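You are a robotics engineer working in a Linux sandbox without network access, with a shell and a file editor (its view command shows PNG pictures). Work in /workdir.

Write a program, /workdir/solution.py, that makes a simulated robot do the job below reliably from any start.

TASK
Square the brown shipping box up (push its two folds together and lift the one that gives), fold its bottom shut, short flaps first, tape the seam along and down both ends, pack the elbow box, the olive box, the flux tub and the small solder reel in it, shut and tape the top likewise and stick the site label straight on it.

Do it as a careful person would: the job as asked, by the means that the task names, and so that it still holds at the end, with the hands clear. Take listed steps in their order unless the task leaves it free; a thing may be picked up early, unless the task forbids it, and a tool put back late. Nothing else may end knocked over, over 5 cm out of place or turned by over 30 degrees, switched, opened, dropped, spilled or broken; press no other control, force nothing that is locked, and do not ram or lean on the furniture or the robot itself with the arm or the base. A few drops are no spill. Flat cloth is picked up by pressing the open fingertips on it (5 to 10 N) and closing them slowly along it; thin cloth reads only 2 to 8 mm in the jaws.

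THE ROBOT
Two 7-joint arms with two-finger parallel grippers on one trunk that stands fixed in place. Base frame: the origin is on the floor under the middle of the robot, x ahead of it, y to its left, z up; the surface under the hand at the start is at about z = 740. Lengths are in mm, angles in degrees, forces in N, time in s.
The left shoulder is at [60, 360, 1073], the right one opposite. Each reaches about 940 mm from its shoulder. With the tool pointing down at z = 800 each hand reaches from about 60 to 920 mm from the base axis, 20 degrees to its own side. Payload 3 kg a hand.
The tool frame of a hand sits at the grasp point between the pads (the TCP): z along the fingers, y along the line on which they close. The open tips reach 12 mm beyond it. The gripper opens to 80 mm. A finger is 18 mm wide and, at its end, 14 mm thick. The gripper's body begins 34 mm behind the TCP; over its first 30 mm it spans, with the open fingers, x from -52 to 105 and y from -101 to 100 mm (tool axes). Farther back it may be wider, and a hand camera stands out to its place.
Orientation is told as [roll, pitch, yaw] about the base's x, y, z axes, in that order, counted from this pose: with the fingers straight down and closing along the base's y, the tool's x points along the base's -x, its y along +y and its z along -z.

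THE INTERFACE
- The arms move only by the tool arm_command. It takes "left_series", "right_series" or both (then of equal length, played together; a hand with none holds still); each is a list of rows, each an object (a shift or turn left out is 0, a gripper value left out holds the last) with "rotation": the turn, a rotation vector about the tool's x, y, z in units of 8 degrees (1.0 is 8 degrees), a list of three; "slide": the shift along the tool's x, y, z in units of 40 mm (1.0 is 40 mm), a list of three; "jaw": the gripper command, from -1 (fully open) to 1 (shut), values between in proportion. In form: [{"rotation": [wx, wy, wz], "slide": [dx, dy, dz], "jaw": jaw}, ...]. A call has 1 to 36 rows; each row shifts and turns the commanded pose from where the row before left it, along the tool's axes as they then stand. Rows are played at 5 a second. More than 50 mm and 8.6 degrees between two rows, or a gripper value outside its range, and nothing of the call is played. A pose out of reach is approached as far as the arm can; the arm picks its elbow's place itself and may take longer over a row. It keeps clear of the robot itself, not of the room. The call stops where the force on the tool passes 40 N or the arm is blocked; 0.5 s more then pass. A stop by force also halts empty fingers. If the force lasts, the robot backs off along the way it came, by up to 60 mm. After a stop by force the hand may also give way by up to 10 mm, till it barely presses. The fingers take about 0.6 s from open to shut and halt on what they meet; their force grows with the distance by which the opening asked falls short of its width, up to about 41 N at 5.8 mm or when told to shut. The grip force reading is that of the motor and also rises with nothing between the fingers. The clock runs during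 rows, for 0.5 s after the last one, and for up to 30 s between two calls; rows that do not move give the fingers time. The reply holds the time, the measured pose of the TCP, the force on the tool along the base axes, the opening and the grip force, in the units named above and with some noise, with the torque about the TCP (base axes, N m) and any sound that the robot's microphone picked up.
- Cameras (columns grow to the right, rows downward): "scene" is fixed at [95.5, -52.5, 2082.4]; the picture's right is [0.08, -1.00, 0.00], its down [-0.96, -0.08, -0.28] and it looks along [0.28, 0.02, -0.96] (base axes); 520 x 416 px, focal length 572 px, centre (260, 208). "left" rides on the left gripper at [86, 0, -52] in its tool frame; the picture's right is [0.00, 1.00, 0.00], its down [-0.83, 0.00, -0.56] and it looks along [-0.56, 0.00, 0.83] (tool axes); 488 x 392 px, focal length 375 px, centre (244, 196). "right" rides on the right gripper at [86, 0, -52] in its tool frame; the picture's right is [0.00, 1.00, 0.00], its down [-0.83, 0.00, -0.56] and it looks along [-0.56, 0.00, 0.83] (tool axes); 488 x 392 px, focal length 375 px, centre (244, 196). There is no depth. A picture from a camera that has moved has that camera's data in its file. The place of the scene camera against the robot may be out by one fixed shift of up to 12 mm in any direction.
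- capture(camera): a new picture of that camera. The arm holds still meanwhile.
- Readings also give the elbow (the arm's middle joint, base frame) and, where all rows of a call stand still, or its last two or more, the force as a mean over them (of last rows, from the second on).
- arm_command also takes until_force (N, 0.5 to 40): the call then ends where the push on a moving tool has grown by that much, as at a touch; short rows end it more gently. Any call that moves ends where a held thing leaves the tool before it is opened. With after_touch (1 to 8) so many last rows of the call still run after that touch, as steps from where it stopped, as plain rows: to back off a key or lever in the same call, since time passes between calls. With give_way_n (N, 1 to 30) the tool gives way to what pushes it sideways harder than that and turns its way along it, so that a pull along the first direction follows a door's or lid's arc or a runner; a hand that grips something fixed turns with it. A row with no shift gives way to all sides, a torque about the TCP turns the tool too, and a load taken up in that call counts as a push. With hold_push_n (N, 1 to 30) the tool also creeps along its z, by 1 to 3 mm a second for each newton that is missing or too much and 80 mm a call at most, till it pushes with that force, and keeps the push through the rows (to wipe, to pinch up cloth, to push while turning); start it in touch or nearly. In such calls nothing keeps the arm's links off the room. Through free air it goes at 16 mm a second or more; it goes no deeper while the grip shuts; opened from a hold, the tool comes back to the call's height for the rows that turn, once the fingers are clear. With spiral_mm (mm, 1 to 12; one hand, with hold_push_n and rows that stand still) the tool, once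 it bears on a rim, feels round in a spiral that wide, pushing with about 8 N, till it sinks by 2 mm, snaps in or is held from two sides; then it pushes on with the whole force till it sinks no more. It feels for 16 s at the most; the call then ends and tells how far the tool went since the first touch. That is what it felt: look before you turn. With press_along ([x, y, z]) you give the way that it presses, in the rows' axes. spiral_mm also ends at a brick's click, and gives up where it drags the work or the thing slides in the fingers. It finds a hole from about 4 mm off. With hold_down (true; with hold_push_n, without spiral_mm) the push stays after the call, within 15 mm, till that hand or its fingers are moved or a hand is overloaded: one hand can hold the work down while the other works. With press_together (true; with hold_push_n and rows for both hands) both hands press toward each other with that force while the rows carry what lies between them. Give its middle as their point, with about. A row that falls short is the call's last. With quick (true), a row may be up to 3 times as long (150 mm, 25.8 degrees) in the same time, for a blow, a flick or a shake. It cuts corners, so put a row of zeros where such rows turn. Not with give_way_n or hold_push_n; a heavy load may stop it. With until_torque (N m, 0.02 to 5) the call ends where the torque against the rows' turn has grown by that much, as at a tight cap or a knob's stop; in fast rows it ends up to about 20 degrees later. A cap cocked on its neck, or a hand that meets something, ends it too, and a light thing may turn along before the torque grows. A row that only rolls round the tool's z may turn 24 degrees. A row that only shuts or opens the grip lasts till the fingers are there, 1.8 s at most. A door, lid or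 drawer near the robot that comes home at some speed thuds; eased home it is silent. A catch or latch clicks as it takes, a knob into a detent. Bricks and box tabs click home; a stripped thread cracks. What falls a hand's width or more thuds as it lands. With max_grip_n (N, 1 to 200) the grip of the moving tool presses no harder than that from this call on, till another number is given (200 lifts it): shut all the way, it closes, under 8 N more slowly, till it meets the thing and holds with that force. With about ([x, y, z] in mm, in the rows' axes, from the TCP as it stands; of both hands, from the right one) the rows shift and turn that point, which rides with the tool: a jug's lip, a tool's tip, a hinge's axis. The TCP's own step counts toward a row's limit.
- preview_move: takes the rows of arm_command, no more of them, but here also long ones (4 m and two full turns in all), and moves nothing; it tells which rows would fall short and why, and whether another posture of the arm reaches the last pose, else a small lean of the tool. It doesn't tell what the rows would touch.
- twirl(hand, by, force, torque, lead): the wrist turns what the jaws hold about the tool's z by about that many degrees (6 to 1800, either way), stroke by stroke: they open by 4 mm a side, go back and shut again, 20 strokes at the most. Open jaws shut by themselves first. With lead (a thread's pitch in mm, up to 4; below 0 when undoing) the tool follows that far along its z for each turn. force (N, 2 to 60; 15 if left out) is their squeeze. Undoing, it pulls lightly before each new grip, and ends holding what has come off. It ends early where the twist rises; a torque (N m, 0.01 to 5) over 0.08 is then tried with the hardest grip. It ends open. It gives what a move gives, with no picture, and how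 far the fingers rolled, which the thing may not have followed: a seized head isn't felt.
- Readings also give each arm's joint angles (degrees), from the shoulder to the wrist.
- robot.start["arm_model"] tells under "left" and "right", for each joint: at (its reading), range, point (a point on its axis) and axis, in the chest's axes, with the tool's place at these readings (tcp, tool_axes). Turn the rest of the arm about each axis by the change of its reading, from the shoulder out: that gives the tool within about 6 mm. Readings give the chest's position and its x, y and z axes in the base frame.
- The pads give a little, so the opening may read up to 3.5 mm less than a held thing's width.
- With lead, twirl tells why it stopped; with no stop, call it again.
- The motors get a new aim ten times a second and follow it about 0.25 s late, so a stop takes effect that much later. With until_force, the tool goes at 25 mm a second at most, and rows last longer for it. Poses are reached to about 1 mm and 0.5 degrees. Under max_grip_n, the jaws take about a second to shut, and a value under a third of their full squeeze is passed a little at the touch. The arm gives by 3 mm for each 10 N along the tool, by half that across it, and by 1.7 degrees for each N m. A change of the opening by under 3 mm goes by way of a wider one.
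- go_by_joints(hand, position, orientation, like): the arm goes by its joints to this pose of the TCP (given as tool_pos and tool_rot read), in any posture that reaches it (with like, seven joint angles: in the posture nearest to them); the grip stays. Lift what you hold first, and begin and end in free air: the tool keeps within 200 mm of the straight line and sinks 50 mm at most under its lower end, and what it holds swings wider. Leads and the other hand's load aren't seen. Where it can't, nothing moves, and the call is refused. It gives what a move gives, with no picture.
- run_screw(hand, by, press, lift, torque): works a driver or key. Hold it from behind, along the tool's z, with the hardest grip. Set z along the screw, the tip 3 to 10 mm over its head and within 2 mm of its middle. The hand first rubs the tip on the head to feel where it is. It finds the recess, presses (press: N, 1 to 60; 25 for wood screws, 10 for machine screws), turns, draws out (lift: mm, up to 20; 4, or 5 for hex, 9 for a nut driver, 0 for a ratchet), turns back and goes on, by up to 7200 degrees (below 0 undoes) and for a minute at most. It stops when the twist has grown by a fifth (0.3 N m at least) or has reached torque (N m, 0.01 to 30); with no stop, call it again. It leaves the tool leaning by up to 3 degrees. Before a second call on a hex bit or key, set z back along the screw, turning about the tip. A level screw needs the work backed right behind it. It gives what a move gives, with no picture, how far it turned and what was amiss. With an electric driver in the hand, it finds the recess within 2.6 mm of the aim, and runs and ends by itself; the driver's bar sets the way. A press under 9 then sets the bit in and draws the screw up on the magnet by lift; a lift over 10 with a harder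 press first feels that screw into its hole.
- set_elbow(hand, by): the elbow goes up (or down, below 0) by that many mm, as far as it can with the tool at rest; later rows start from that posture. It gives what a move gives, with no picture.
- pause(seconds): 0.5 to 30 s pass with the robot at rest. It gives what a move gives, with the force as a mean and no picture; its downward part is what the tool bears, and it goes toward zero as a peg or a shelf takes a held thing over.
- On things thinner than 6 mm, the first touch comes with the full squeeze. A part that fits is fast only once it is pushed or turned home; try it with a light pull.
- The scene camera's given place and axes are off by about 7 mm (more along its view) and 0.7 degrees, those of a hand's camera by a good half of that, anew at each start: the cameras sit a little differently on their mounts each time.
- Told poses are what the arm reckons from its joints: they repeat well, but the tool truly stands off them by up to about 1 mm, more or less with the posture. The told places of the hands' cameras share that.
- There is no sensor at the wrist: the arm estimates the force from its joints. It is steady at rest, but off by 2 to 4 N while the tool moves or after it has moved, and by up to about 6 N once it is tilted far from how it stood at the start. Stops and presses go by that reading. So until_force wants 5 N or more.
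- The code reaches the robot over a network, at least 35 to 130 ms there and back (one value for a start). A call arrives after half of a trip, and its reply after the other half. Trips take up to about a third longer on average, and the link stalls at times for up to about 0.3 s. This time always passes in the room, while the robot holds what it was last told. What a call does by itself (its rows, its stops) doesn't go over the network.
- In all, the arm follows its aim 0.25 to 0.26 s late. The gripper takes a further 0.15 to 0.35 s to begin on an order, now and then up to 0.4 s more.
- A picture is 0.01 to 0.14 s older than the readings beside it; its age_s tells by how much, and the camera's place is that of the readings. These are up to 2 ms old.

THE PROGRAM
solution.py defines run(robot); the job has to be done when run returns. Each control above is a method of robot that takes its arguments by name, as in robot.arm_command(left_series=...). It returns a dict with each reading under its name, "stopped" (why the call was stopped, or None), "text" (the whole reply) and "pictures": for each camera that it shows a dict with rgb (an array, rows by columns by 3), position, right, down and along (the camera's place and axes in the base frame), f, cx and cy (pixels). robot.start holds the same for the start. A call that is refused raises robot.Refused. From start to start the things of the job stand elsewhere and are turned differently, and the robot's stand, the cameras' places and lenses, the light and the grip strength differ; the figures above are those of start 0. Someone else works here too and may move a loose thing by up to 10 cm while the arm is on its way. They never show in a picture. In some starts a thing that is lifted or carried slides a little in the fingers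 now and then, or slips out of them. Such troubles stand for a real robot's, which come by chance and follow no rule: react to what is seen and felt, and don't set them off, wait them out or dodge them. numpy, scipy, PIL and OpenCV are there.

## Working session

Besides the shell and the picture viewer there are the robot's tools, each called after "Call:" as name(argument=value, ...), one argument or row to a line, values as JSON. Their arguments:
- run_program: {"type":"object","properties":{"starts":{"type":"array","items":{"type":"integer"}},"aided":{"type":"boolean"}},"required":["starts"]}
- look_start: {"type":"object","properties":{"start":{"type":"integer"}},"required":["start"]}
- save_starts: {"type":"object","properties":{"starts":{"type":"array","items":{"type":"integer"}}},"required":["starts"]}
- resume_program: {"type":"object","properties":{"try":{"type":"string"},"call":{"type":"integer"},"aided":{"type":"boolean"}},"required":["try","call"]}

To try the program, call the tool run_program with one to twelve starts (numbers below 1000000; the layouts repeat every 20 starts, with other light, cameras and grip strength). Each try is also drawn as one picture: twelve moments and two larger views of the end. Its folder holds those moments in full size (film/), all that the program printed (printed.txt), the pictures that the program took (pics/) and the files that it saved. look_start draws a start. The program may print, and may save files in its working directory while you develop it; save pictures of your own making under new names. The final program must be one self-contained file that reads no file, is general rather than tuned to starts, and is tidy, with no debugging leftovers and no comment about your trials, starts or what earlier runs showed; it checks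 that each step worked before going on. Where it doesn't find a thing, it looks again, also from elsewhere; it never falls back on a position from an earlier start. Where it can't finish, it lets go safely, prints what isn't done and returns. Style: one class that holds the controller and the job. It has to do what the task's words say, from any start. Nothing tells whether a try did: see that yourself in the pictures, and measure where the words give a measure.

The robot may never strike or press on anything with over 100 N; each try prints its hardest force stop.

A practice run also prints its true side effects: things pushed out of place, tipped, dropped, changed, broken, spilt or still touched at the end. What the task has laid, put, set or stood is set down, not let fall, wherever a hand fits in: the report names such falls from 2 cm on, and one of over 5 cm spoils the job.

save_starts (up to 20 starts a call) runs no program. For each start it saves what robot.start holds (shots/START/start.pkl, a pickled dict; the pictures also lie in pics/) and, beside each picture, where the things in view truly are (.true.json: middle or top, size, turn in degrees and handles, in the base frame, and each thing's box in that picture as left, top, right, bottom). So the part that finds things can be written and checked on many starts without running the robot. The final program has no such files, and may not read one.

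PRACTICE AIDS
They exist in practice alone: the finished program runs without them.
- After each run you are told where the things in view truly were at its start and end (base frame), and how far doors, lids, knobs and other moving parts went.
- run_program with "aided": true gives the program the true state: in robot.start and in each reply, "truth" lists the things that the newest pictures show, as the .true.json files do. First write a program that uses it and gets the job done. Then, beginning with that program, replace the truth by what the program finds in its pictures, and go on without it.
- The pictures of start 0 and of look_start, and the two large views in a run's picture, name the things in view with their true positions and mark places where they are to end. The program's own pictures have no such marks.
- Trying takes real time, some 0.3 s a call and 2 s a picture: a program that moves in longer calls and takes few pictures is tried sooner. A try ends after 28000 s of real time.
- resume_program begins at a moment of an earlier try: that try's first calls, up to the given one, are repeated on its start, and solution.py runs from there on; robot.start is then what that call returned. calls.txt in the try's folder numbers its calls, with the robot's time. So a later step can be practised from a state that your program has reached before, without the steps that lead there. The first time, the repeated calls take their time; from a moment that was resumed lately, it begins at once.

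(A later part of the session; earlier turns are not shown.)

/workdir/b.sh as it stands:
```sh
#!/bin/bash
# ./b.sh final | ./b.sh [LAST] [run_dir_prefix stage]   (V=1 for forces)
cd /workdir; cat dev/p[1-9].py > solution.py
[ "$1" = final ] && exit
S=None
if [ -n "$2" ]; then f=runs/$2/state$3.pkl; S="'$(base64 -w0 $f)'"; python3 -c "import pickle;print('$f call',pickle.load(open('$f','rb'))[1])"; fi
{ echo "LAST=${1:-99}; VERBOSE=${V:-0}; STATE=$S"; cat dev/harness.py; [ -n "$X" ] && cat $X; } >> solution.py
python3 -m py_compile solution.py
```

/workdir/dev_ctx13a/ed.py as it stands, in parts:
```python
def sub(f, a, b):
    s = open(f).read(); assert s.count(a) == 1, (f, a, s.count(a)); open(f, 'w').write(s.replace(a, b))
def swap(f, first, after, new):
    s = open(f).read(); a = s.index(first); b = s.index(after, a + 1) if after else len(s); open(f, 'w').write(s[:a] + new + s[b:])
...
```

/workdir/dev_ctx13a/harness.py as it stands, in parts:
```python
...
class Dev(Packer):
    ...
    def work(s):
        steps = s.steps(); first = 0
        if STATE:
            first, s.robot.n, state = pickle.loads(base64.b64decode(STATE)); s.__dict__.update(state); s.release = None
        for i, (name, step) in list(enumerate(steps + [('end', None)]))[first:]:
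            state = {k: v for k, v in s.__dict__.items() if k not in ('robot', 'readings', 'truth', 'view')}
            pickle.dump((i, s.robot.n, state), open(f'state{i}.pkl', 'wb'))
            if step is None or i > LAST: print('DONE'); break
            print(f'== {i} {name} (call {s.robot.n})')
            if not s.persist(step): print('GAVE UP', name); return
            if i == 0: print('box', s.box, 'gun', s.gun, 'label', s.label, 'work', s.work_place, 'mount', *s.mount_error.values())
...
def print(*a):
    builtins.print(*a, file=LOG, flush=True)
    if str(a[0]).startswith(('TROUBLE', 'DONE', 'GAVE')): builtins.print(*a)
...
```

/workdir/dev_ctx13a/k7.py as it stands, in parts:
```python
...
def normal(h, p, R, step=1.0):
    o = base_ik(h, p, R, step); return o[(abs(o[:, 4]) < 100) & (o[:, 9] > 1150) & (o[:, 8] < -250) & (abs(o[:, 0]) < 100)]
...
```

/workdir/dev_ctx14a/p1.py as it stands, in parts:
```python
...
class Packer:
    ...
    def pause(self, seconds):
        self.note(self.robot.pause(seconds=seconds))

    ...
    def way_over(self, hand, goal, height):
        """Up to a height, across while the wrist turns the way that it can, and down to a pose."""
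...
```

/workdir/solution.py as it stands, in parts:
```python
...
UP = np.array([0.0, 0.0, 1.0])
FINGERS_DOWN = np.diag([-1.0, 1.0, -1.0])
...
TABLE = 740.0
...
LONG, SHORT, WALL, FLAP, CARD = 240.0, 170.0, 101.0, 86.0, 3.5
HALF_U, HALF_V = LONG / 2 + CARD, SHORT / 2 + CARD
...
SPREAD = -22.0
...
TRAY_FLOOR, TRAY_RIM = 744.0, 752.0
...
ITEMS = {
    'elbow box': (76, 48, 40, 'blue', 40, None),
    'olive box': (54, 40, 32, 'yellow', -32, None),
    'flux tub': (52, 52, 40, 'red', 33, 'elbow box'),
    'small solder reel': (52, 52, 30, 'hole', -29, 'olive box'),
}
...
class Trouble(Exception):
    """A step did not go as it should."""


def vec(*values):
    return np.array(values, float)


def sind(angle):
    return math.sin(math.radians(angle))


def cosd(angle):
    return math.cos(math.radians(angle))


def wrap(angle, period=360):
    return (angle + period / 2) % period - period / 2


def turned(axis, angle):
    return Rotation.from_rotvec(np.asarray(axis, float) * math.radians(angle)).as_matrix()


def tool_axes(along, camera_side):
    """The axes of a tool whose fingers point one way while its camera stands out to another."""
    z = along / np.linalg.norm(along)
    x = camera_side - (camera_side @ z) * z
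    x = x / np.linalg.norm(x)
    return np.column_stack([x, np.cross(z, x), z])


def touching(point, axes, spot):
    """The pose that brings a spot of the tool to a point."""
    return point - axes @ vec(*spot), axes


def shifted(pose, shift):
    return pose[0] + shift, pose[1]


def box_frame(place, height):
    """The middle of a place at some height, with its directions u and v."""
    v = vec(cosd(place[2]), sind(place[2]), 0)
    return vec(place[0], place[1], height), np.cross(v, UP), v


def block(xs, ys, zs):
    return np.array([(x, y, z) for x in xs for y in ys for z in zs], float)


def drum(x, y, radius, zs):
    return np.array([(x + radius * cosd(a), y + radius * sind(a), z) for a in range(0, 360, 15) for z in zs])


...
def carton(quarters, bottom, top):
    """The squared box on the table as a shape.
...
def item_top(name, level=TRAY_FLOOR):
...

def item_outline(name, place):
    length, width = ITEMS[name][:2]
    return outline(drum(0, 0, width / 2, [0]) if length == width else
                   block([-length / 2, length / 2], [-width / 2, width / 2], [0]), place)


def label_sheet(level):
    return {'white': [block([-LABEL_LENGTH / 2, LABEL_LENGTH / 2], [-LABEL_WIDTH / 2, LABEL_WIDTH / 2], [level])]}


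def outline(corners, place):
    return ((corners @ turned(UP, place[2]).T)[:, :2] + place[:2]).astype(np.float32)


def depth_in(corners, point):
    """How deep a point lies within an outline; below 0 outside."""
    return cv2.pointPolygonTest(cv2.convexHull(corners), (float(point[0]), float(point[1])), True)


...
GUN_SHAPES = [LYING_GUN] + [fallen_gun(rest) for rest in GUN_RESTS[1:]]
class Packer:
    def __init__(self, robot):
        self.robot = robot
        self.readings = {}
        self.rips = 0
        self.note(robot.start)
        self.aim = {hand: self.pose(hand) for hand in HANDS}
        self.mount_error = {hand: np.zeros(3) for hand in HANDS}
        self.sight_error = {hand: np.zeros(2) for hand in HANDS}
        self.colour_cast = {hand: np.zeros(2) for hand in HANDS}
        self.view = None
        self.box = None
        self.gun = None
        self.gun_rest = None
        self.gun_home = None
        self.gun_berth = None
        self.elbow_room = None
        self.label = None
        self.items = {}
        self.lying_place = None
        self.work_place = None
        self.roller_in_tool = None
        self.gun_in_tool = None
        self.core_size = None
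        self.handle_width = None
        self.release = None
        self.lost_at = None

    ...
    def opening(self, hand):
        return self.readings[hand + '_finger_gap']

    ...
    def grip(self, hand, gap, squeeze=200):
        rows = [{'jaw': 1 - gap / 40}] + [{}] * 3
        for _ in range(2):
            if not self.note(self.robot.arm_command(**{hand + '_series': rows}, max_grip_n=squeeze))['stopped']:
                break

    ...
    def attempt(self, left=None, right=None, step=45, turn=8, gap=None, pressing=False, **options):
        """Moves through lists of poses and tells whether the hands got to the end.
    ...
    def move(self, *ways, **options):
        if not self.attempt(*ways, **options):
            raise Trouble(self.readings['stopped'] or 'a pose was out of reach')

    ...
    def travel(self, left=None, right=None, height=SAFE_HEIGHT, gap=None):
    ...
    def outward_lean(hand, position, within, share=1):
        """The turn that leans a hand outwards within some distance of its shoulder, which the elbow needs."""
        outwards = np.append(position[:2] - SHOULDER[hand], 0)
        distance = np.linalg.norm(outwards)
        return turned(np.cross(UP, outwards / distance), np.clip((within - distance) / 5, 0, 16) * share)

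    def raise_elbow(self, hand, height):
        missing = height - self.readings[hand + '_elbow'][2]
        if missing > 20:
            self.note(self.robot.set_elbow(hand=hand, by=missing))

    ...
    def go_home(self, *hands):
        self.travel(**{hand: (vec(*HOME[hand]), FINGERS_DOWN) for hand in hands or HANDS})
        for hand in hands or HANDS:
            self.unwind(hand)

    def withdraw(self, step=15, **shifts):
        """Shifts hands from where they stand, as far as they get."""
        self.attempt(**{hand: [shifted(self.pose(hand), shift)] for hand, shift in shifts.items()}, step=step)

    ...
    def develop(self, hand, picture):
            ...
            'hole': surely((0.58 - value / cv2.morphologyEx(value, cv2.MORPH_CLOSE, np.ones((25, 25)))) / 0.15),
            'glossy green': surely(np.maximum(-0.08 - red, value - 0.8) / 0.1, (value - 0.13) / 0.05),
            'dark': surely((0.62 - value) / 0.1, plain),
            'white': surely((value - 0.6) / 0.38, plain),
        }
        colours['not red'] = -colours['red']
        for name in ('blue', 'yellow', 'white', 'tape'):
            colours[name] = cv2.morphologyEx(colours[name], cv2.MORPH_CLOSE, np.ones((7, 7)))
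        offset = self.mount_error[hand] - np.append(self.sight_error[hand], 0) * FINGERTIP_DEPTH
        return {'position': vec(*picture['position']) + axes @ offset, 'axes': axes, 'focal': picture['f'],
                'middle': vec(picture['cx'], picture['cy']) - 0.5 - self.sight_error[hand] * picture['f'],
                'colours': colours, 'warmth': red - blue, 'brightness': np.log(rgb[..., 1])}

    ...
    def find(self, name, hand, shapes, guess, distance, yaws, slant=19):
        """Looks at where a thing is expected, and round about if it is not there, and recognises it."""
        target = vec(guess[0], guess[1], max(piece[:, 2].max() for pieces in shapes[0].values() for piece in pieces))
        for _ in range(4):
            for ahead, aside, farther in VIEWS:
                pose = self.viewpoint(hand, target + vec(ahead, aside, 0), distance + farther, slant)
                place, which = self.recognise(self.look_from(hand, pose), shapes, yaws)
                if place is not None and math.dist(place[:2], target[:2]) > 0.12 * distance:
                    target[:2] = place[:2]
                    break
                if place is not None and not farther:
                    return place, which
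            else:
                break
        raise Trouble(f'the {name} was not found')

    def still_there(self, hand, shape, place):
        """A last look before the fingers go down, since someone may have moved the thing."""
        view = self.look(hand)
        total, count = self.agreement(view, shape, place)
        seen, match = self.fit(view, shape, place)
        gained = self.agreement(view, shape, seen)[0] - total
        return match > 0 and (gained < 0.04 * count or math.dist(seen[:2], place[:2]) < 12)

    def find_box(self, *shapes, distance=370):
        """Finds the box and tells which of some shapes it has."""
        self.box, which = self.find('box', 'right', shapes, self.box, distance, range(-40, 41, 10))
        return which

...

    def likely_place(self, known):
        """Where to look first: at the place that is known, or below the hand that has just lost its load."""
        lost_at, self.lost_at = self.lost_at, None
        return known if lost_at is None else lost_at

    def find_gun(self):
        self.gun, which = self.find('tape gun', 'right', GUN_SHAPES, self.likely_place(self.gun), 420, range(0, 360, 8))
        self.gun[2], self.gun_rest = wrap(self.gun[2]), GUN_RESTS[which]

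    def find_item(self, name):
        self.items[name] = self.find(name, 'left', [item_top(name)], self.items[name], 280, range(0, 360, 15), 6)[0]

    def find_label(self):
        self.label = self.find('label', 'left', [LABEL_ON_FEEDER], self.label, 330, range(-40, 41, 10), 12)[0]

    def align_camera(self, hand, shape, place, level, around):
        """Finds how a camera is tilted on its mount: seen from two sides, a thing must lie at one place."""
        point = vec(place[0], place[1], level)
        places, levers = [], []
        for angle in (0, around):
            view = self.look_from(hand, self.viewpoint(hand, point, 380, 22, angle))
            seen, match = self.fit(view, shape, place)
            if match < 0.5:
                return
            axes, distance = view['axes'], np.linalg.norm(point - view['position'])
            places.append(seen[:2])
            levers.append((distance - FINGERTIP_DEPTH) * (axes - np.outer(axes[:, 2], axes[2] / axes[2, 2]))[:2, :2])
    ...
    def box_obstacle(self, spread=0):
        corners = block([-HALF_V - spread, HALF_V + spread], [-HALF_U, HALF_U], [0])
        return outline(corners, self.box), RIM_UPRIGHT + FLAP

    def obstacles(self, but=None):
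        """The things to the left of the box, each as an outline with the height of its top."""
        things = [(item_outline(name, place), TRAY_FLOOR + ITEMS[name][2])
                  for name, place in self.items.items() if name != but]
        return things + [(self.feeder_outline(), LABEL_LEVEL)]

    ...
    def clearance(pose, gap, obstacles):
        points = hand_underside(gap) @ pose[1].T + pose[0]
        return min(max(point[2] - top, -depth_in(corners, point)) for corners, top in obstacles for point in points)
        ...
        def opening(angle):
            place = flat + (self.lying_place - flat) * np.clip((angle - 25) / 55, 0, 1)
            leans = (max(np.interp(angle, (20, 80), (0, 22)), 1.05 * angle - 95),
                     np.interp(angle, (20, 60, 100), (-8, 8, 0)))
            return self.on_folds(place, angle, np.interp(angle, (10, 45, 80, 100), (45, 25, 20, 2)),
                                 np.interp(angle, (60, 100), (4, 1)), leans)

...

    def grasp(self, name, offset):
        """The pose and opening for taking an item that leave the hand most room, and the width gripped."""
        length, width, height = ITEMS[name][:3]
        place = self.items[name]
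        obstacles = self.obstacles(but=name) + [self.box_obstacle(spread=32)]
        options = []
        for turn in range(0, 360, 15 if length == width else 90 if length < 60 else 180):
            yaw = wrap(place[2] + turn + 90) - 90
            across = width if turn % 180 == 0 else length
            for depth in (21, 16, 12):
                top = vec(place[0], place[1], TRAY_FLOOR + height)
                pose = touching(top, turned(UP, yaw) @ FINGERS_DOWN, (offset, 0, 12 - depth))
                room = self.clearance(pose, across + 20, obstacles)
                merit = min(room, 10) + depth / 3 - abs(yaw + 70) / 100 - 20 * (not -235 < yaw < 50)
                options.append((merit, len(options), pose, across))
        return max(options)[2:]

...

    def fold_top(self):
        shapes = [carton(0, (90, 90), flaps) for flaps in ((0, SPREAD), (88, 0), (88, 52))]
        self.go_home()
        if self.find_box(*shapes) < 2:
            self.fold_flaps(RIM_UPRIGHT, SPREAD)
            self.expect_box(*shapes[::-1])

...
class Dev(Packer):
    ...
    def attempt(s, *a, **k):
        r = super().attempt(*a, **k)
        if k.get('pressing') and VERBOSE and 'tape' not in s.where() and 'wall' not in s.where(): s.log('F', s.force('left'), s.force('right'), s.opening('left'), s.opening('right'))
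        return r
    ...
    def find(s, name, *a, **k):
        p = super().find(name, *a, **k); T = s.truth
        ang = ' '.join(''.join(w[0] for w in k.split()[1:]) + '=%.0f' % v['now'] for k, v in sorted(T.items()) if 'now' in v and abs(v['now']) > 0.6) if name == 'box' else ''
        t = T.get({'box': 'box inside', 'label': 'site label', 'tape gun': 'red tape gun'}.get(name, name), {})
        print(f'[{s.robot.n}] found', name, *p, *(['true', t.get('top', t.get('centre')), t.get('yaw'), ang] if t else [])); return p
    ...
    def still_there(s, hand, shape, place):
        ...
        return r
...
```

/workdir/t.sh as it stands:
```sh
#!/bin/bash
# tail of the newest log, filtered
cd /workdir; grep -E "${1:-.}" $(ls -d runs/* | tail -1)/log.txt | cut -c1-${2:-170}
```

Call:
resume_program(
  try="runs/113_start166",
  call=550,
  aided=true,
)

```text
start 166: the program ran to its end; ended at 2528 s after 496 calls; force stops 0; side effects: order gun was dropped, not set down; picture: runs/114_start166/film.png
truly, at the start (base frame, mm): brown shipping box middle [499.0, -146.0, 742.0], turned -87.0 degrees; elbow box middle [452.0, 174.0, 764.0], turned -82.0 degrees; brown shipping box inside top [455.0, -149.0, 828.0], turned -87.0 degrees; olive box middle [375.0, 67.0, 760.0], turned -82.0 degrees; flux tub middle [465.0, 75.0, 764.0], turned -82.0 degrees; small solder reel middle [362.0, 168.0, 759.0], turned -82.0 degrees; site label middle [598.0, 82.0, 815.0], turned -104.0 degrees; brown shipping box back wall middle [509.0, -316.0, 752.0], turned to 178.0 degrees (shut 90.0, open 0.0); brown shipping box back bottom flap middle [415.0, -321.0, 752.0], turned to 0.0 degrees (shut 90.0, open 0.0); brown shipping box back top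 flap middle [603.0, -310.0, 752.0], turned to 0.0 degrees (shut 90.0, open 0.0); label feeder middle [623.0, 76.0, 777.0], turned -104.0 degrees; order tray middle [413.0, 124.0, 746.0], turned -82.0 degrees; brown shipping box left wall middle [497.0, -111.0, 749.0], turned to 2.0 degrees (shut 90.0, open 0.0); brown shipping box front bottom flap middle [405.0, -151.0, 742.0], turned to 0.0 degrees (shut 90.0, open 0.0); brown shipping box front top flap middle [593.0, -140.0, 742.0], turned to 0.0 degrees (shut 90.0, open 0.0); red tape gun middle [495.0, -529.0, 769.0], turned 11.0 degrees
truly, at the end (base frame, mm): brown shipping box middle [565.0, -147.0, 792.0], turned -92.0 degrees; elbow box middle [522.0, -144.0, 763.0], turned -3.0 degrees; flux tub middle [512.0, -144.0, 803.0], turned -121.0 degrees; site label middle [598.0, 82.0, 815.0], turned -104.0 degrees; brown shipping box back top flap middle [425.0, -139.0, 870.0], turned to 50.8 degrees (shut 90.0, open 0.0); brown shipping box front top flap middle [531.0, -145.0, 869.0], turned to 52.2 degrees (shut 90.0, open 0.0); brown shipping box right top flap middle [476.0, -221.0, 840.0], turned to 88.3 degrees (shut 90.0, open 0.0); brown shipping box left top flap middle [480.0, -64.0, 837.0], turned to 92.4 degrees (shut 90.0, open 0.0); brown shipping box back wall middle [391.0, -138.0, 792.0], turned to 89.0 degrees (shut 90.0, open 0.0); brown shipping box right wall middle [474.0, -264.0, 792.0], turned to 91.0 degrees (shut 90.0, open 0.0); order tray middle [413.0, 124.0, 746.0], turned -82.0 degrees; brown shipping box front bottom flap middle [522.0, -145.0, 742.0], turned to 90.0 degrees (shut 90.0, open 0.0); brown shipping box left bottom flap middle [480.0, -64.0, 745.0], turned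 to 89.7 degrees (shut 90.0, open 0.0)
truly, parts that move: brown shipping box back wall turns from 90 (shut) to 0 (open) degrees: 178 at the start, 89 to 178 on the way, 89 at the end; brown shipping box back bottom flap turns from 90 (shut) to 0 (open) degrees: 0 at the start, 0 to 90 on the way, 90 at the end; brown shipping box back top flap turns from 90 (shut) to 0 (open) degrees: 0 at the start, 0 to 51 on the way, 50.8 at the end; brown shipping box left wall turns from 90 (shut) to 0 (open) degrees: 2 at the start, 2 to 91 on the way, 91 at the end; brown shipping box front bottom flap turns from 90 (shut) to 0 (open) degrees: 0 at the start, 0 to 90 on the way, 90 at the end; brown shipping box front top flap turns from 90 (shut) to 0 (open) degrees: 0 at the start, 0 to 52.3 on the way, 52.2 at the end; brown shipping box right top flap turns from 90 (shut) to 0 (open) degrees: 88.3 at the start, 88.3 to 88.3 on the way, 88.3 at the end; brown shipping box right wall turns from 90 (shut) to 0 (open) degrees: 91 at the start, 91 to 91 on the way, 91 at the end
TROUBLE [320] what was held slipped out of the fingers recover_gun:1004 put_gun_back:1086
TROUBLE [606] what was held slipped out of the fingers recover_gun:1004 put_gun_back:1086
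DONE
DONE
```

```bash
cd /workdir; ./t.sh 'drop|found tape|TROUBLE|RECOV|FAIL|LIMIT|STOP|heard|reach\b.*out' 190
```

```text
[282] found tape gun [ 737.2 -623.7  216.7] 1 true [737.0, -625.0, 767.0] -144.0 
[299] found tape gun [ 500.7 -530.2  308. ] 1 true [498.0, -530.0, 767.0] -53.0 
[311] found tape gun [ 499.4 -529.5    4.7] 1 true [494.0, -531.0, 767.0] 5.0 
[317 travel:339] LIMIT right [  33.5  -12.2  -54.7  140.7    2.3   24.8 -209.5]
[318 put_gun_back:1084] LIMIT right [  46.7  -11.2  -68.2  142.2    1.9   20.6 -209.9]
[320 put_gun_back:1086] STOP stopped in row 18 (right hand): the held thing left the tool; the commanded pose is now the measured one [ 450.2  300.  1149.8] [ 369.2 -558.2  772.1]
TROUBLE [320] what was held slipped out of the fingers recover_gun:1004 put_gun_back:1086
[329] found tape gun [ 536.2 -519.7    4.2] 0 true [535.0, -522.0, 769.0] 4.0 
RECOVERED [ 536.2 -519.7    4.2] [ 497. -530.    5.]
--- drop 0
[333] found tape gun [ 537.7 -520.1    4. ] 0 true [535.0, -522.0, 769.0] 4.0 
[341] found tape gun [ 496.9 -576.2    5. ] 0 true [495.0, -579.0, 769.0] 5.0 
[350 take_gun:1046] STOP stopped in row 9 (right hand): touch [ 450.2  300.  1149.8] [ 571.1 -587.3 1019.8]
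[355 grip:267] heard: thud
[365] found tape gun [ 635.7 -377.1  198.4] 1 true [637.0, -379.0, 767.0] -162.0 
[378] found tape gun [ 499.3 -575.7  289.9] 1 true [496.0, -575.0, 767.0] -72.0 
[390] found tape gun [ 497.8 -575.     5.3] 1 true [492.0, -577.0, 767.0] 5.0 
[404] found tape gun [ 513.9 -577.4    6.4] 0 true [511.0, -579.0, 769.0] 7.0 
RECOVERED 2 [ 513.9 -577.4    6.4] [ 496.9 -576.2    5. ]
--- drop 1
[408] found tape gun [ 512.9 -577.6    6.5] 0 true [511.0, -579.0, 769.0] 7.0 
[417 take_gun:1046] STOP stopped in row 8 (right hand): touch [ 450.1  300.  1150. ] [ 586.5 -585.9 1021.4]
[421 bench:1598] heard: thud
[431] found tape gun [ 708.5 -479.   303.4] 1 true [703.0, -478.0, 767.0] -58.0 
[440] found tape gun [ 515.8 -577.9    6.8] 1 true [510.0, -581.0, 767.0] 7.0 
[446 travel:339] LIMIT right [  59.8  -16.   -84.4  133.6   -6.7   28.  -208.4]
[454] found tape gun [ 538.2 -582.1    8.6] 0 true [536.0, -584.0, 769.0] 8.0 
RECOVERED 0 [ 538.2 -582.1    8.6] [ 512.9 -577.6    6.5]
--- drop 2
[458] found tape gun [ 539.4 -581.7    8.4] 0 true [536.0, -584.0, 769.0] 8.0 
[467 take_gun:1046] STOP stopped in row 9 (right hand): touch [ 449.9  299.4 1150.2] [ 614.3 -588.8 1019.7]
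[471 bench:1598] heard: thud
[483] found tape gun [ 642.1 -406.2  319.4] 1 true [636.0, -408.0, 767.0] -42.0 
[491] found tape gun [ 540.2 -578.5    8.7] 1 true [534.0, -582.0, 767.0] 8.0 
[505] found tape gun [ 555.8 -580.2    9.5] 0 true [553.0, -583.0, 769.0] 9.0 
RECOVERED 0 [ 555.8 -580.2    9.5] [ 539.4 -581.7    8.4]
--- drop 3
[509] found tape gun [ 555.7 -580.1    9.4] 0 true [553.0, -583.0, 769.0] 9.0 
[518 take_gun:1046] STOP stopped in row 9 (right hand): touch [ 449.9  299.4 1150.1] [ 630.5 -585.2 1020.9]
[522 bench:1599] heard: thud
[532] found tape gun [ 644.  -420.3  257.5] 1 true [643.0, -420.0, 767.0] -104.0 
[545] found tape gun [ 560.1 -579.9  346.7] 1 true [554.0, -580.0, 767.0] -13.0 
[559] found tape gun [ 573.9 -580.2   10.1] 0 true [572.0, -582.0, 769.0] 10.0 
RECOVERED 1 [ 573.9 -580.2   10.1] [ 555.7 -580.1    9.4]
--- drop 4
[563] found tape gun [ 574.1 -580.2    9.8] 0 true [572.0, -582.0, 769.0] 10.0 
[572 take_gun:1046] STOP stopped in row 9 (right hand): touch [ 450.1  300.1 1149.9] [ 648.8 -585.1 1020.1]
[576 bench:1598] heard: thud
[588] found tape gun [ 690.  -380.5  314.6] 1 true [686.0, -382.0, 767.0] -46.0 
[597] found tape gun [ 577.4 -577.6    9.9] 1 true [570.0, -581.0, 767.0] 10.0 
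[606 put_gun_back:1086] STOP stopped in row 18 (right hand): the held thing left the tool; the commanded pose is now the measured one [ 450.4  299.8 1149.9] [ 452.6 -619.   782.3]
TROUBLE [606] what was held slipped out of the fingers recover_gun:1004 put_gun_back:1086
[616] found tape gun [ 613.7 -577.6    9.6] 0 true [610.0, -579.0, 769.0] 10.0 
RECOVERED 0 [ 613.7 -577.6    9.6] [ 574.1 -580.2    9.8]
--- drop 5
[620] found tape gun [ 613.3 -577.     9.9] 0 true [610.0, -579.0, 769.0] 10.0 
[629 take_gun:1046] STOP stopped in row 9 (right hand): touch [ 450.1  300.  1149.9] [ 688.5 -582.1 1020.4]
[645] found tape gun [ 668.2 -415.7  296.8] 2 true [665.0, -419.0, 789.0] -64.0 
[656] found tape gun [ 613.5 -576.6  274.7] 0 true [611.0, -576.0, 769.0] -85.0 
[664] found tape gun [ 603.9 -580.3    2.8] 0 true [602.0, -583.0, 769.0] 3.0 
RECOVERED 0 [ 603.9 -580.3    2.8] [ 613.3 -577.     9.9]
--- drop 6
[668] found tape gun [ 604.4 -579.5    3.1] 0 true [602.0, -583.0, 769.0] 3.0 
[677 take_gun:1046] STOP stopped in row 8 (right hand): touch [ 450.1  300.  1149.9] [ 677.8 -592.7 1021.4]
[681 bench:1599] heard: thud
[691] found tape gun [ 578.1 -311.7  222.2] 1 true [577.0, -313.0, 768.0] -138.0 
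[700] found tape gun [ 608.4 -579.6  312.8] 1 true [604.0, -580.0, 767.0] -48.0 
[712] found tape gun [ 607.5 -578.8    2.6] 1 true [603.0, -580.0, 767.0] 3.0 
[726] found tape gun [ 625.8 -581.2    4.1] 0 true [624.0, -584.0, 769.0] 4.0 
RECOVERED 1 [ 625.8 -581.2    4.1] [ 604.4 -579.5    3.1]
--- drop 7
[730] found tape gun [ 626.1 -581.3    4. ] 0 true [624.0, -584.0, 769.0] 4.0 
[739 take_gun:1046] STOP stopped in row 8 (right hand): touch [ 450.   300.1 1150. ] [ 700.  -593.7 1020.8]
[743 bench:1599] heard: thud
[753] found tape gun [ 411.1 -404.6  211.3] 0 true [413.0, -404.0, 769.0] -149.0 
[762] found tape gun [ 626.9 -578.6  301.1] 0 true [625.0, -580.0, 769.0] -59.0 
[770] found tape gun [ 616.1 -612.7  333.8] 0 true [613.0, -614.0, 769.0] -26.0 
RECOVERED 1 [ 616.1 -612.7  -26.2] [ 626.1 -581.3    4. ]
```

```bash
cd /workdir; grep -nE "==|TROUBLE|found (olive|elbow)|STOP|heard" runs/109_start160/log.txt | sed -n '/== 8/,$p' | cut -c1-190 | head -40; ls runs/109_start160/pics | tail -30 | tr '\n' ' '; cat dev/off.py; cat mont.py
```

```text
73:== 8 pack the elbow box (call 178)
75:[184] found elbow box [353.4 298.6   5.8] 0
79:[191 travel:314] STOP stopped in row 4 (left hand): the held thing left the tool; the commanded pose is now the measured one [338.3 295.8 891.8] [ 448.8 -500.5 1150. ]
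80:TROUBLE [191] what was held slipped out of the fingers pack:1265 travel:314
84:[202] found elbow box [339.4 296.2  14.4] 0
90:[211 pack:1268] STOP stopped in row 15 (left hand): touch [ 516.3 -173.9  774.2] [ 450.2 -501.  1150.8]
91:== 9 pack the olive box (call 213)
93:[219] found olive box [459.7 219.8   5.2] 0
95:[226 travel:314] heard: thud
96:[226 travel:314] STOP stopped in row 17 (left hand): the held thing left the tool; the commanded pose is now the measured one [ 462.7 -174.1  970.2] [ 448.3 -500.2 1150.3]
97:TROUBLE [226] what was held slipped out of the fingers pack:1265 travel:314
101:[241] found olive box [431.9  -9.  255.3] 0
103:TROUBLE [247] the olive box was missed pack:1261 pick:1241
107:[258] found olive box [430.6  -9.1 255.3] 0
109:TROUBLE [264] the olive box was missed pack:1261 pick:1241
113:[275] found olive box [429.   -8.4 255.4] 0
115:TROUBLE [281] the olive box was missed pack:1261 pick:1241
242_left.json 242_left.png 255_right.json 255_right.png 258_left.json 258_left.png 260_left.json 260_left.png 274_right.json 274_right.png 277_left.json 277_left.png 279_left.json 279_left.png 281_left.json 281_left.png 284_left.json 284_left.png 296_right.json 296_right.png 300_left.json 300_left.png 302_left.json 302_left.png 314_right.json 314_right.png 318_left.json 318_left.png 320_left.json 320_left.png # offline helpers: load saved pictures as views
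import sys, json, pickle, numpy as np, cv2, glob, os
os.chdir('/workdir')
src=''.join(open(f).read() for f in sorted(glob.glob('dev/p[1-9].py')))
exec(src)
np.set_printoptions(suppress=True, precision=1, linewidth=200)
def packer(state=None):
    s=Packer.__new__(Packer); s.mount_error={h:np.zeros(3) for h in HANDS}; s.sight_error={h:np.zeros(2) for h in HANDS}; s.colour_cast={h:np.zeros(2) for h in HANDS}
    if state: s.__dict__.update(pickle.load(open(state,'rb'))[2])
    return s
def picture(f):
    j=json.load(open(f[:-4]+'.json')); j=j.get('camera',j) if isinstance(j.get('camera'),dict) else j
    j['rgb']=cv2.imread(f)[...,::-1].copy(); return j
def draw(s,f,view,shape,origin,axes,im=None):
    im=cv2.imread(f) if im is None else im
    for c,ps in shape.items():
        for p in ps:
            cv2.polylines(im,[cv2.convexHull(np.round(s.pixels(view,p@axes.T+origin)*16).astype(np.int32))],True,(255,255,0),1,cv2.LINE_AA,4)
    return im
import sys
from PIL import Image
# mont.py out cols scale files...
out, cols, sc = sys.argv[1], int(sys.argv[2]), float(sys.argv[3]); fs = sys.argv[4:]
ims = [Image.open(f).convert('RGB') for f in fs]
w = int(max(i.width for i in ims) * sc); h = int(max(i.height for i in ims) * sc)
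W = Image.new('RGB', (w * cols, h * ((len(ims) + cols - 1) // cols)))
import os
for k, i in enumerate(ims):
    i = i.resize((int(i.width * sc), int(i.height * sc)), Image.LANCZOS)
    if os.environ.get('ROT'): i = i.rotate(180)
    W.paste(i, (k % cols * w, k // cols * h))
W.save(out)
```

```bash
cd /workdir; P=runs/109_start160/pics; ls $P | grep left.png | tr '\n' ' '; python3 mont.py v/a.png 2 1 $P/2[01]*_left.png $P/258_left.png $P/260_left.png 2>&1 | tail -1; ls $P/2[01]*_left.png
```

```text
000_left.png 002_left.png 006_left.png 018_left.png 021_left.png 023_left.png 169_left.png 220_left.png 222_left.png 240_left.png 242_left.png 258_left.png 260_left.png 277_left.png 279_left.png 281_left.png 284_left.png 300_left.png 302_left.png 318_left.png 320_left.png FileNotFoundError: [Errno 2] No such file or directory: 'runs/109_start160/pics/2[01]*_left.png'ls: cannot access 'runs/109_start160/pics/2[01]*_left.png': No such file or directory
```

View /workdir/v/a.png

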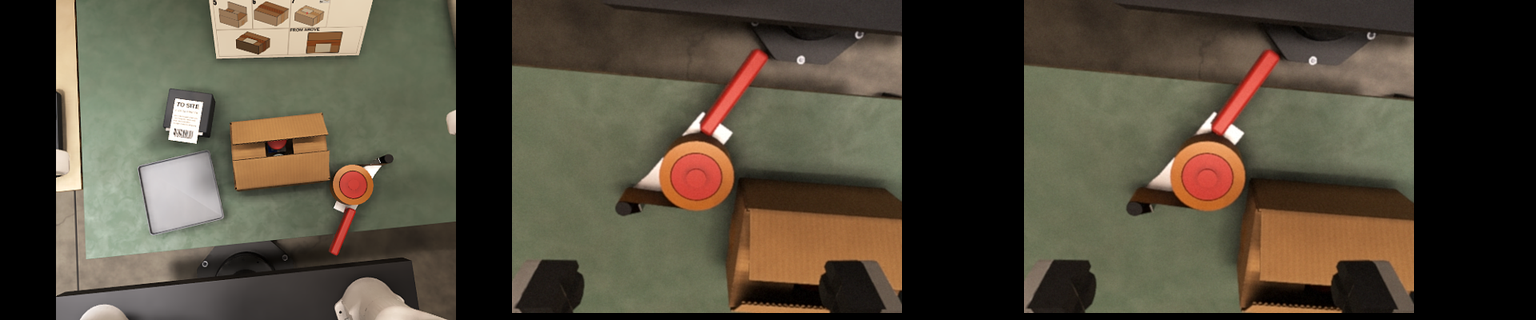

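```bash
cd /workdir; P=runs/109_start160/pics; python3 mont.py v/a.png 3 1 $P/240_left.png $P/281_left.png $P/284_left.png
```

```text
(no output)
```

View /workdir/v/a.png

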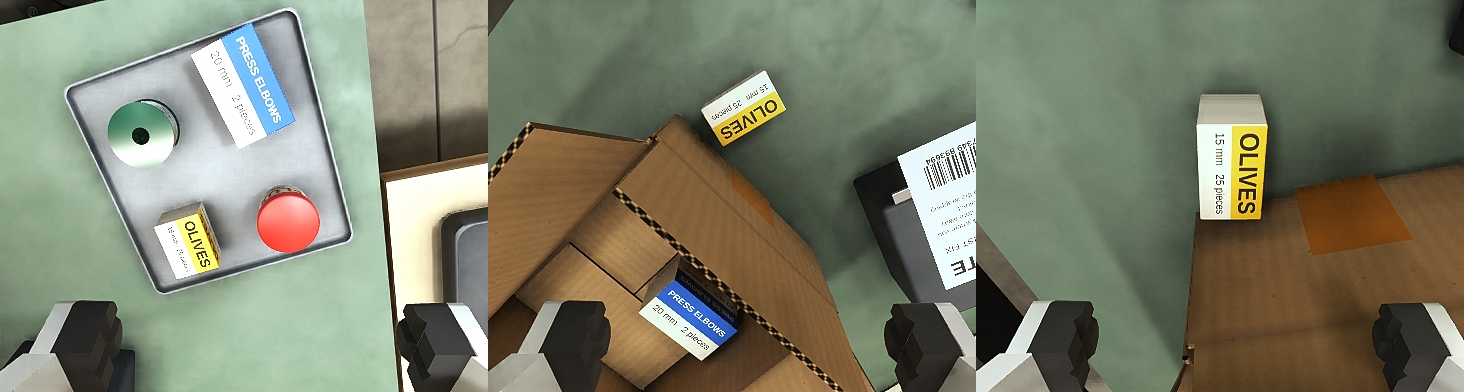

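```bash
cd /workdir; cat dev/ed.py; cat > /tmp/e.py <<'EOF'
exec(open('dev/ed.py').read())
sub(p1,'''    """A step did not go as it should."""
''','''    """A step did not go as it should."""


class NotFound(Trouble):
    """A thing showed in none of the pictures."""
''')
sub(p1,"raise Trouble(f'the {name} was not found')","raise NotFound(f'the {name} was not found')")
swap(p1,'def item_outline(','def label_sheet(','''def item_body(length, width, zs):
    return drum(0, 0, width / 2, zs) if length == width else block(*vec(-1, 1) * [[length], [width]] / 2, zs)


def tumbled_item(length, width, height):
    around = item_body(length + 30, width + 30, [TABLE])
    return {'foreign': [item_body(length, width, [TABLE, TABLE + height])],
            'table': [block([-4, 4], [-4, 4], [0]) + spot for spot in around[::len(around) // 4]]}


''')
sub(p1,'''        offset = self.mount_error[hand] - np''','''        colours['foreign'] = np.maximum(-np.maximum(colours['table'], colours['brown']), colours['yellow'])
        offset = self.mount_error[hand] - np''')
sub(p1,'''        self.items = {}
''','''        self.items = {}
        self.dropped = set()
        self.placed = set()
''')
swap(p1,'    def likely_place(','    def find_gun(','')
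sub(p1,'''        self.gun, which = self.find('tape gun', 'right', GUN_SHAPES, self.likely_place(self.gun), 420, range(0, 360, 8))
''','''        guess, self.lost_at = self.gun if self.lost_at is None else self.lost_at, None
        self.gun, which = self.find('tape gun', 'right', GUN_SHAPES, guess, 420, range(0, 360, 8))
''')
swap(p1,'    def find_item(','    def find_label(','''    def find_item(self, name):
        """Finds an item by its top or, if it has tumbled in a fall, by its outline. Returns its size and shape."""
        def find_as(shapes):
            self.items[name], which = self.find(name, 'left', list(shapes.values()), self.items[name], 280,
                                                range(0, 360, 15), 6)
            return list(shapes.items())[which]

        length, width, height = upright = ITEMS[name][:3]
        try:
            return find_as({upright: item_top(name)})
        except NotFound:
            if name not in self.dropped:
                raise
        return find_as({size: tumbled_item(*size)
                        for size in (upright, (length, height, width), (width, height, length))})

''')
sub(p1,'''        things = [(item_outline(name, place), TRAY_FLOOR''','''        things = [(outline(item_body(*ITEMS[name][:2], [0]), place), TRAY_FLOOR''')
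swap(p4,'    def grasp(','    def fold_top(','''    def grasp(self, name, size, offset):
        """The pose for taking an item that leaves the hand most room, and the width gripped."""
        length, width, height = size
        place = self.items[name]
        obstacles = self.obstacles(but=name) + [self.box_obstacle(spread=32)]
        options = []
        for turn in range(0, 360, 15 if length == width else 90 if length < 60 and height < 50 else 180):
            yaw = wrap(place[2] + turn + 90) - 90
            across = width if turn % 180 == 0 else length
            for depth in (21, 16, 12):
                top = vec(place[0], place[1], TRAY_FLOOR + height)
                pose = touching(top, turned(UP, yaw) @ FINGERS_DOWN, (offset * (length > width), 0, 12 - depth))
                room = self.clearance(pose, across + 20, obstacles)
                merit = min(room, 10) + depth / 3 - abs(yaw + 70) / 100 - 20 * (not -235 < yaw < 50)
                options.append((merit, len(options), pose, across))
        return max(options)[2:]

    def over_item(self, pose, lift):
        return pose[0] + UP * lift, self.outward_lean('left', pose[0], 370, min(lift / 50, 1)) @ pose[1]

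    def pick(self, name, offset):
        """Takes an item with its middle so far from the fingers' line, and returns the pose and the item's height."""
        for _ in range(3):
            size, shape = self.find_item(name)
            pose, width = self.grasp(name, size, offset)
            self.travel(left=self.over_item(pose, 110), height=1000, gap=80)
            if self.still_there('left', shape, self.items[name]):
                break
        doubt = 14 if name in self.dropped else 6
        gap = min(width + 14 + doubt, 80)
        self.move([self.over_item(pose, 35)], step=25, gap=gap)
        if not self.attempt([pose], step=5, until_force=8):
            raise Trouble(f'the fingers came down on the {name}')
        self.grip('left', 0, 30)
        if abs(self.opening('left') - width) > doubt:
            self.grip('left', gap)
            raise Trouble(f'the {name} was missed')
        self.release = lambda: self.put_item_back(pose, gap)
        self.move([self.over_item(pose, 50)], step=20)
        return pose, size[2]

    def put_item_back(self, pose, gap):
        if self.opening('left') > 20:
            self.travel(left=self.over_item(pose, 50), height=pose[0][2] + 205)
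            self.attempt([shifted(pose, -UP * 7)], step=4, until_force=6)
            self.grip('left', gap)
            self.move([self.over_item(pose, 50)], step=20)

    def drag_from_box(self, name, height, distance):
        """Draws an item away from the box's wall with a fingertip on its top."""
        middle, u, v = box_frame(self.box, TABLE + height)
        top = np.append(self.items[name][:2], middle[2])
        away = max((u, HALF_U), (-u, HALF_U), (v, HALF_V), (-v, HALF_V),
                   key=lambda wall: (top - middle) @ wall[0] - wall[1])[0]
        pose = touching(top + away * 6, tool_axes(-UP * cosd(25) - away * sind(25), away), (9, 0, 12))
        self.travel(left=shifted(pose, UP * 70 + away * 40), height=1000, gap=12)
        if self.attempt([shifted(pose, UP * 40), shifted(pose, UP * 20)], step=5, until_force=8):
            self.attempt([shifted(pose, -UP * 12)], step=2, until_force=5)
            self.move([shifted(self.pose('left'), away * distance)], step=3)
            self.items[name][:2] += away[:2] * distance
        self.withdraw(left=UP * 70 + away * 20)

    def fell_into_box(self, name):
        """Looks for an item that slipped out on its way, and gets it within the hand's reach unless it is in the box."""
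        lost_at, self.lost_at = self.lost_at, None
        self.dropped.add(name)
        self.items[name][:2] = (self.items[name][:2] + lost_at[:2]) / 2
        walls = self.box_obstacle()[0]
        try:
            size, _ = self.find_item(name)
        except NotFound:
            return depth_in(walls, lost_at) > 0
        depth = depth_in(walls, self.items[name])
        if -55 < depth < 0:
            self.drag_from_box(name, size[2], 65 + depth)
        return depth > 0

    def set_down(self, name, on_floor, height):
        """Lowers an item in the box onto whatever lies there, in the middle or else beside it, and lets it go."""
        u = box_frame(self.box, 0)[1]
        clear = UP * (WALL + FLAP + 15)
        self.travel(left=shifted(on_floor, clear), height=(on_floor[0] + clear)[2])
        self.raise_elbow('left', 1280)
        for along in (0, 50, -50):
            pose = shifted(on_floor, u * along)
            self.move([shifted(pose, UP * (WALL - 15))], step=20)
            if self.attempt([shifted(pose, -UP * 14)], step=2, until_force=6):
                raise Trouble(f'the {name} found nothing to stand on')
            if self.pose('left')[0][2] - pose[0][2] + height < WALL - 6:
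                self.grip('left', self.opening('left') + 19)
                self.release = None
                self.placed.add(name)
                self.withdraw(30, left=pose[0] + clear - self.pose('left')[0])
                return
            self.move([shifted(pose, UP * (WALL - 15))], step=20)
        raise Trouble(f'the {name} did not get down into the box')

    def pack(self, name):
        if name not in self.placed:
            self.go_home()
            self.find_box(carton(0, (90, 90), (0, SPREAD)))
            self.go_home('right')
            if self.lost_at is None or not self.fell_into_box(name):
                across, base = ITEMS[name][4:]
                hand_across = across if base in self.placed else np.clip(across, -26, 26)
                pose, height = self.pick(name, -abs(across - hand_across))
                middle, _, v = box_frame(self.box, pose[0][2] + TABLE + CARD - TRAY_FLOOR)
                self.set_down(name, (middle + v * hand_across, tool_axes(-UP, -v * np.sign(across))), height)
        del self.items[name]

''')
EOF
python3 /tmp/e.py && ./b.sh final && python3 -m py_compile solution.py; grep -n "likely_place\|item_outline" dev/p*.py
```

```text
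def sub(f, a, b):
    s = open(f).read(); assert s.count(a) == 1, (f, a, s.count(a)); open(f, 'w').write(s.replace(a, b))
def swap(f, first, after, new):
    s = open(f).read(); a = s.index(first); b = s.index(after, a + 1) if after else len(s); open(f, 'w').write(s[:a] + new + s[b:])
p1, p2, p3, p4, p5, p9 = (f'dev/p{i}.py' for i in (1, 2, 3, 4, 5, 9)); h = 'dev/harness.py'
```

```bash
cd /workdir; cat > /tmp/e.py <<'EOF'
exec(open('dev/ed.py').read())
swap(p4,'    def set_down(','    def fold_top(','''    def set_down(self, name, on_floor, highest):
        """Lowers an item till it stands at most so high in the box, in the middle or else beside it, and lets go."""
        clear = UP * (WALL + FLAP + 15)
        self.travel(left=shifted(on_floor, clear), height=(on_floor[0] + clear)[2])
        self.raise_elbow('left', 1280)
        for along in (0, 50, -50):
            pose = shifted(on_floor, box_frame(self.box, 0)[1] * along)
            self.move([shifted(pose, UP * (highest + 7))], step=20)
            if self.attempt([shifted(pose, -UP * 14)], step=2, until_force=6):
                raise Trouble(f'the {name} found nothing to stand on')
            if self.pose('left')[0][2] < pose[0][2] + highest:
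                self.grip('left', self.opening('left') + 19)
                self.release = None
                self.placed.add(name)
                self.move([shifted(pose, clear)], step=30)
                return
            self.move([shifted(pose, UP * (WALL - 15))], step=20)
        raise Trouble(f'the {name} did not get down into the box')

    def pack(self, name):
        if name not in self.placed:
            self.go_home()
            self.find_box(carton(0, (90, 90), (0, SPREAD)))
            self.go_home('right')
            if self.lost_at is None or not self.fell_into_box(name):
                across, base = ITEMS[name][4:]
                level = ITEMS[base][2] if base in self.placed else 0
                hand_across = across if level else np.clip(across, -26, 26)
                pose, height = self.pick(name, -abs(across - hand_across))
                middle, _, v = box_frame(self.box, pose[0][2] + TABLE + CARD - TRAY_FLOOR)
                self.set_down(name, (middle + v * hand_across, tool_axes(-UP, -v * np.sign(across))),
                              WALL - 6 - height if self.dropped else level + 18)
        del self.items[name]

''')
sub(p4,"in the middle or else beside it, and lets go.","if need be beside the middle, and lets go.")
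sub(p4,"for along in (0, 50, -50):","for along in (0, 50, -50) if self.dropped else (0,):")
sub(h,"s.__dict__.update(state); s.release = None","s.__dict__.update(state); s.release = None; s.lost_at = None")
EOF
python3 /tmp/e.py
cat > dev/x.py <<'EOF'
SEED=1
rng=np.random.default_rng(SEED); LEFT={n:2 for n in ITEMS}
def set_down(s,name,on_floor,highest):
    if LEFT[name]:
        LEFT[name]-=1
        goal=shifted(on_floor,UP*202); way=s.way_over('left',goal,goal[0][2]); y=rng.uniform(-75,10) if LEFT[name] else rng.uniform(-75,-20)
        y+=s.box[1]+HALF_U+75+8*(1-LEFT[name])
        k=max([1]+[i for i,p in enumerate(way) if p[0][1]>y]); k=min(k,5)
        f=np.clip((way[k][0][1]-y)/(way[k][0][1]-way[k+1][0][1]),0,1)
        at=way[k][0]+f*(way[k+1][0]-way[k][0]), turned(vec(*rng.normal(size=2),0),rng.uniform(0,25))@way[k][1]
        s.move(way[:k+1]+[at]); s.grip('left',80); s.pause(2); s.lost_at=goal[0]
        print('--- drop',name,at[0]); raise Trouble('bench drop')
    Packer.set_down(s,name,on_floor,highest)
Dev.set_down=set_down
EOF
X=dev/x.py ./b.sh 11 109_start166 8
```

```text
runs/109_start166/state8.pkl call 191
```

Call:
resume_program(
  try="runs/109_start166",
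  call=191,
  aided=true,
)

```text
start 166: the program ran to its end; ended at 599 s after 62 calls; force stops 3, the hardest at 40 N; side effects: order elbows was dropped, not set down; elbow box was let fall 18 cm into its place; picture: runs/115_start166/film.png
truly, at the start (base frame, mm): brown shipping box middle [499.0, -146.0, 742.0], turned -87.0 degrees; elbow box middle [452.0, 174.0, 764.0], turned -82.0 degrees; brown shipping box inside top [455.0, -149.0, 828.0], turned -87.0 degrees; olive box middle [375.0, 67.0, 760.0], turned -82.0 degrees; flux tub middle [465.0, 75.0, 764.0], turned -82.0 degrees; small solder reel middle [362.0, 168.0, 759.0], turned -82.0 degrees; site label middle [598.0, 82.0, 815.0], turned -104.0 degrees; brown shipping box back wall middle [509.0, -316.0, 752.0], turned to 178.0 degrees (shut 90.0, open 0.0); brown shipping box back bottom flap middle [415.0, -321.0, 752.0], turned to 0.0 degrees (shut 90.0, open 0.0); brown shipping box back top flap middle [603.0, -310.0, 752.0], turned to 0.0 degrees (shut 90.0, open 0.0); label feeder middle [623.0, 76.0, 777.0], turned -104.0 degrees; order tray middle [413.0, 124.0, 746.0], turned -82.0 degrees; brown shipping box left wall middle [497.0, -111.0, 749.0], turned to 2.0 degrees (shut 90.0, open 0.0); brown shipping box front bottom flap middle [405.0, -151.0, 742.0], turned to 0.0 degrees (shut 90.0, open 0.0); brown shipping box front top flap middle [593.0, -140.0, 742.0], turned to 0.0 degrees (shut 90.0, open 0.0); red tape gun middle [495.0, -529.0, 769.0], turned 11.0 degrees
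truly, at the end (base frame, mm): brown shipping box middle [574.0, -161.0, 792.0], turned -89.0 degrees; elbow box middle [489.0, 37.0, 772.0], turned -31.0 degrees; brown shipping box inside top [488.0, -162.0, 748.0], turned -89.0 degrees; olive box middle [375.0, 67.0, 760.0], turned -82.0 degrees; flux tub middle [457.0, 103.0, 764.0], turned -78.0 degrees; small solder reel middle [362.0, 168.0, 759.0], turned -82.0 degrees; site label middle [598.0, 82.0, 815.0], turned -104.0 degrees; brown shipping box right top flap middle [489.0, -282.0, 882.0], turned to 0.3 degrees (shut 90.0, open 0.0); red tape gun middle [498.0, -579.0, 769.0], turned 4.0 degrees; brown shipping box right wall middle [488.0, -282.0, 792.0], turned to 91.0 degrees (shut 90.0, open 0.0); brown shipping box left top flap middle [486.0, -39.0, 882.0], turned to 1.4 degrees (shut 90.0, open 0.0); brown shipping box back top flap middle [385.0, -159.0, 883.0], turned to -21.5 degrees (shut 90.0, open 0.0); order tray middle [413.0, 124.0, 746.0], turned -82.0 degrees
truly, parts that move: brown shipping box back wall turns from 90 (shut) to 0 (open) degrees: 178 at the start, 88.9 to 178 on the way, 89 at the end; brown shipping box back bottom flap turns from 90 (shut) to 0 (open) degrees: 0 at the start, 0 to 90 on the way, 90 at the end; brown shipping box back top flap turns from 90 (shut) to 0 (open) degrees: 0 at the start, -21.5 to 0 on the way, -21.5 at the end; brown shipping box left wall turns from 90 (shut) to 0 (open) degrees: 2 at the start, 2 to 91.1 on the way, 91 at the end; brown shipping box front bottom flap turns from 90 (shut) to 0 (open) degrees: 0 at the start, 0 to 90.2 on the way, 90.2 at the end; brown shipping box front top flap turns from 90 (shut) to 0 (open) degrees: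 0 at the start, -22.7 to 0 on the way, -22.7 at the end; brown shipping box left top flap turns from 90 (shut) to 0 (open) degrees: -0.1 at the start, -0.1 to 1.8 on the way, 1.4 at the end; brown shipping box right top flap turns from 90 (shut) to 0 (open) degrees: 0.3 at the start, 0.3 to 0.3 on the way, 0.3 at the end
TROUBLE [206] bench drop pack:1452 set_down:1660
TROUBLE [224] stopped in row 10 (left hand): the force on the tool passed its limit at 40 N (the readings are from after the pack:1450 pick:1370 travel:352
TROUBLE [236] stopped in row 10 (left hand): the force on the tool passed its limit at 40 N (the readings are from after the pack:1450 pick:1370 travel:352
TROUBLE [248] stopped in row 10 (left hand): the force on the tool passed its limit at 40 N (the readings are from after the pack:1450 pick:1370 travel:352
GAVE UP pack the elbow box
```

```bash
cd /workdir; ./t.sh '==|drop|found [^b]|TROUBLE|LIMIT|STOP|heard|MOVED|GAVE' 170
```

```text
== 8 pack the elbow box (call 191)
[197] found elbow box [452.  174.9 277.7] 0 true [452.0, 174.0, 764.0] -82.0 
[205 grip:277] heard: thud
--- drop elbow box [482.9  10.5 976.5]
TROUBLE [206] bench drop pack:1452 set_down:1660
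[221] found elbow box [489.8  40.5 329.5] 0 true [489.0, 37.0, 772.0] -31.0 
[223] found elbow box [489.8  39.1 329.1] 0 true [489.0, 37.0, 772.0] -31.0 
[224 travel:349] STOP stopped in row 10 (left hand): the force on the tool passed its limit at 40 N (the readings are from after the [478.4  45.5 890.1] [ 449.3 -500.1 11
TROUBLE [224] stopped in row 10 (left hand): the force on the tool passed its limit at 40 N (the readings are from after the pack:1450 pick:1370 travel:352
[235] found elbow box [490.1  39.1 329.1] 0 true [489.0, 37.0, 772.0] -31.0 
[236 travel:349] STOP stopped in row 10 (left hand): the force on the tool passed its limit at 40 N (the readings are from after the [477.8  46.4 889.8] [ 449.7 -500.5 11
TROUBLE [236] stopped in row 10 (left hand): the force on the tool passed its limit at 40 N (the readings are from after the pack:1450 pick:1370 travel:352
[247] found elbow box [489.9  39.3 329.1] 0 true [489.0, 37.0, 772.0] -31.0 
[248 travel:349] STOP stopped in row 10 (left hand): the force on the tool passed its limit at 40 N (the readings are from after the [478.1  45.8 889.9] [ 450.1 -500.1 11
TROUBLE [248] stopped in row 10 (left hand): the force on the tool passed its limit at 40 N (the readings are from after the pack:1450 pick:1370 travel:352
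GAVE UP pack the elbow box
```

```bash
cd /workdir; P=runs/115_start166/pics; ls $P | grep png | tail -8 | tr '\n' ' '; python3 mont.py v/a.png 2 1 $(ls $P/*_left.png | tail -1) $(ls runs/115_start166/film/* | tail -1)
```

```text
239_left.png 260_right.png 263_left.png 265_left.png 275_right.png 278_left.png 288_right.png 291_left.png 
```

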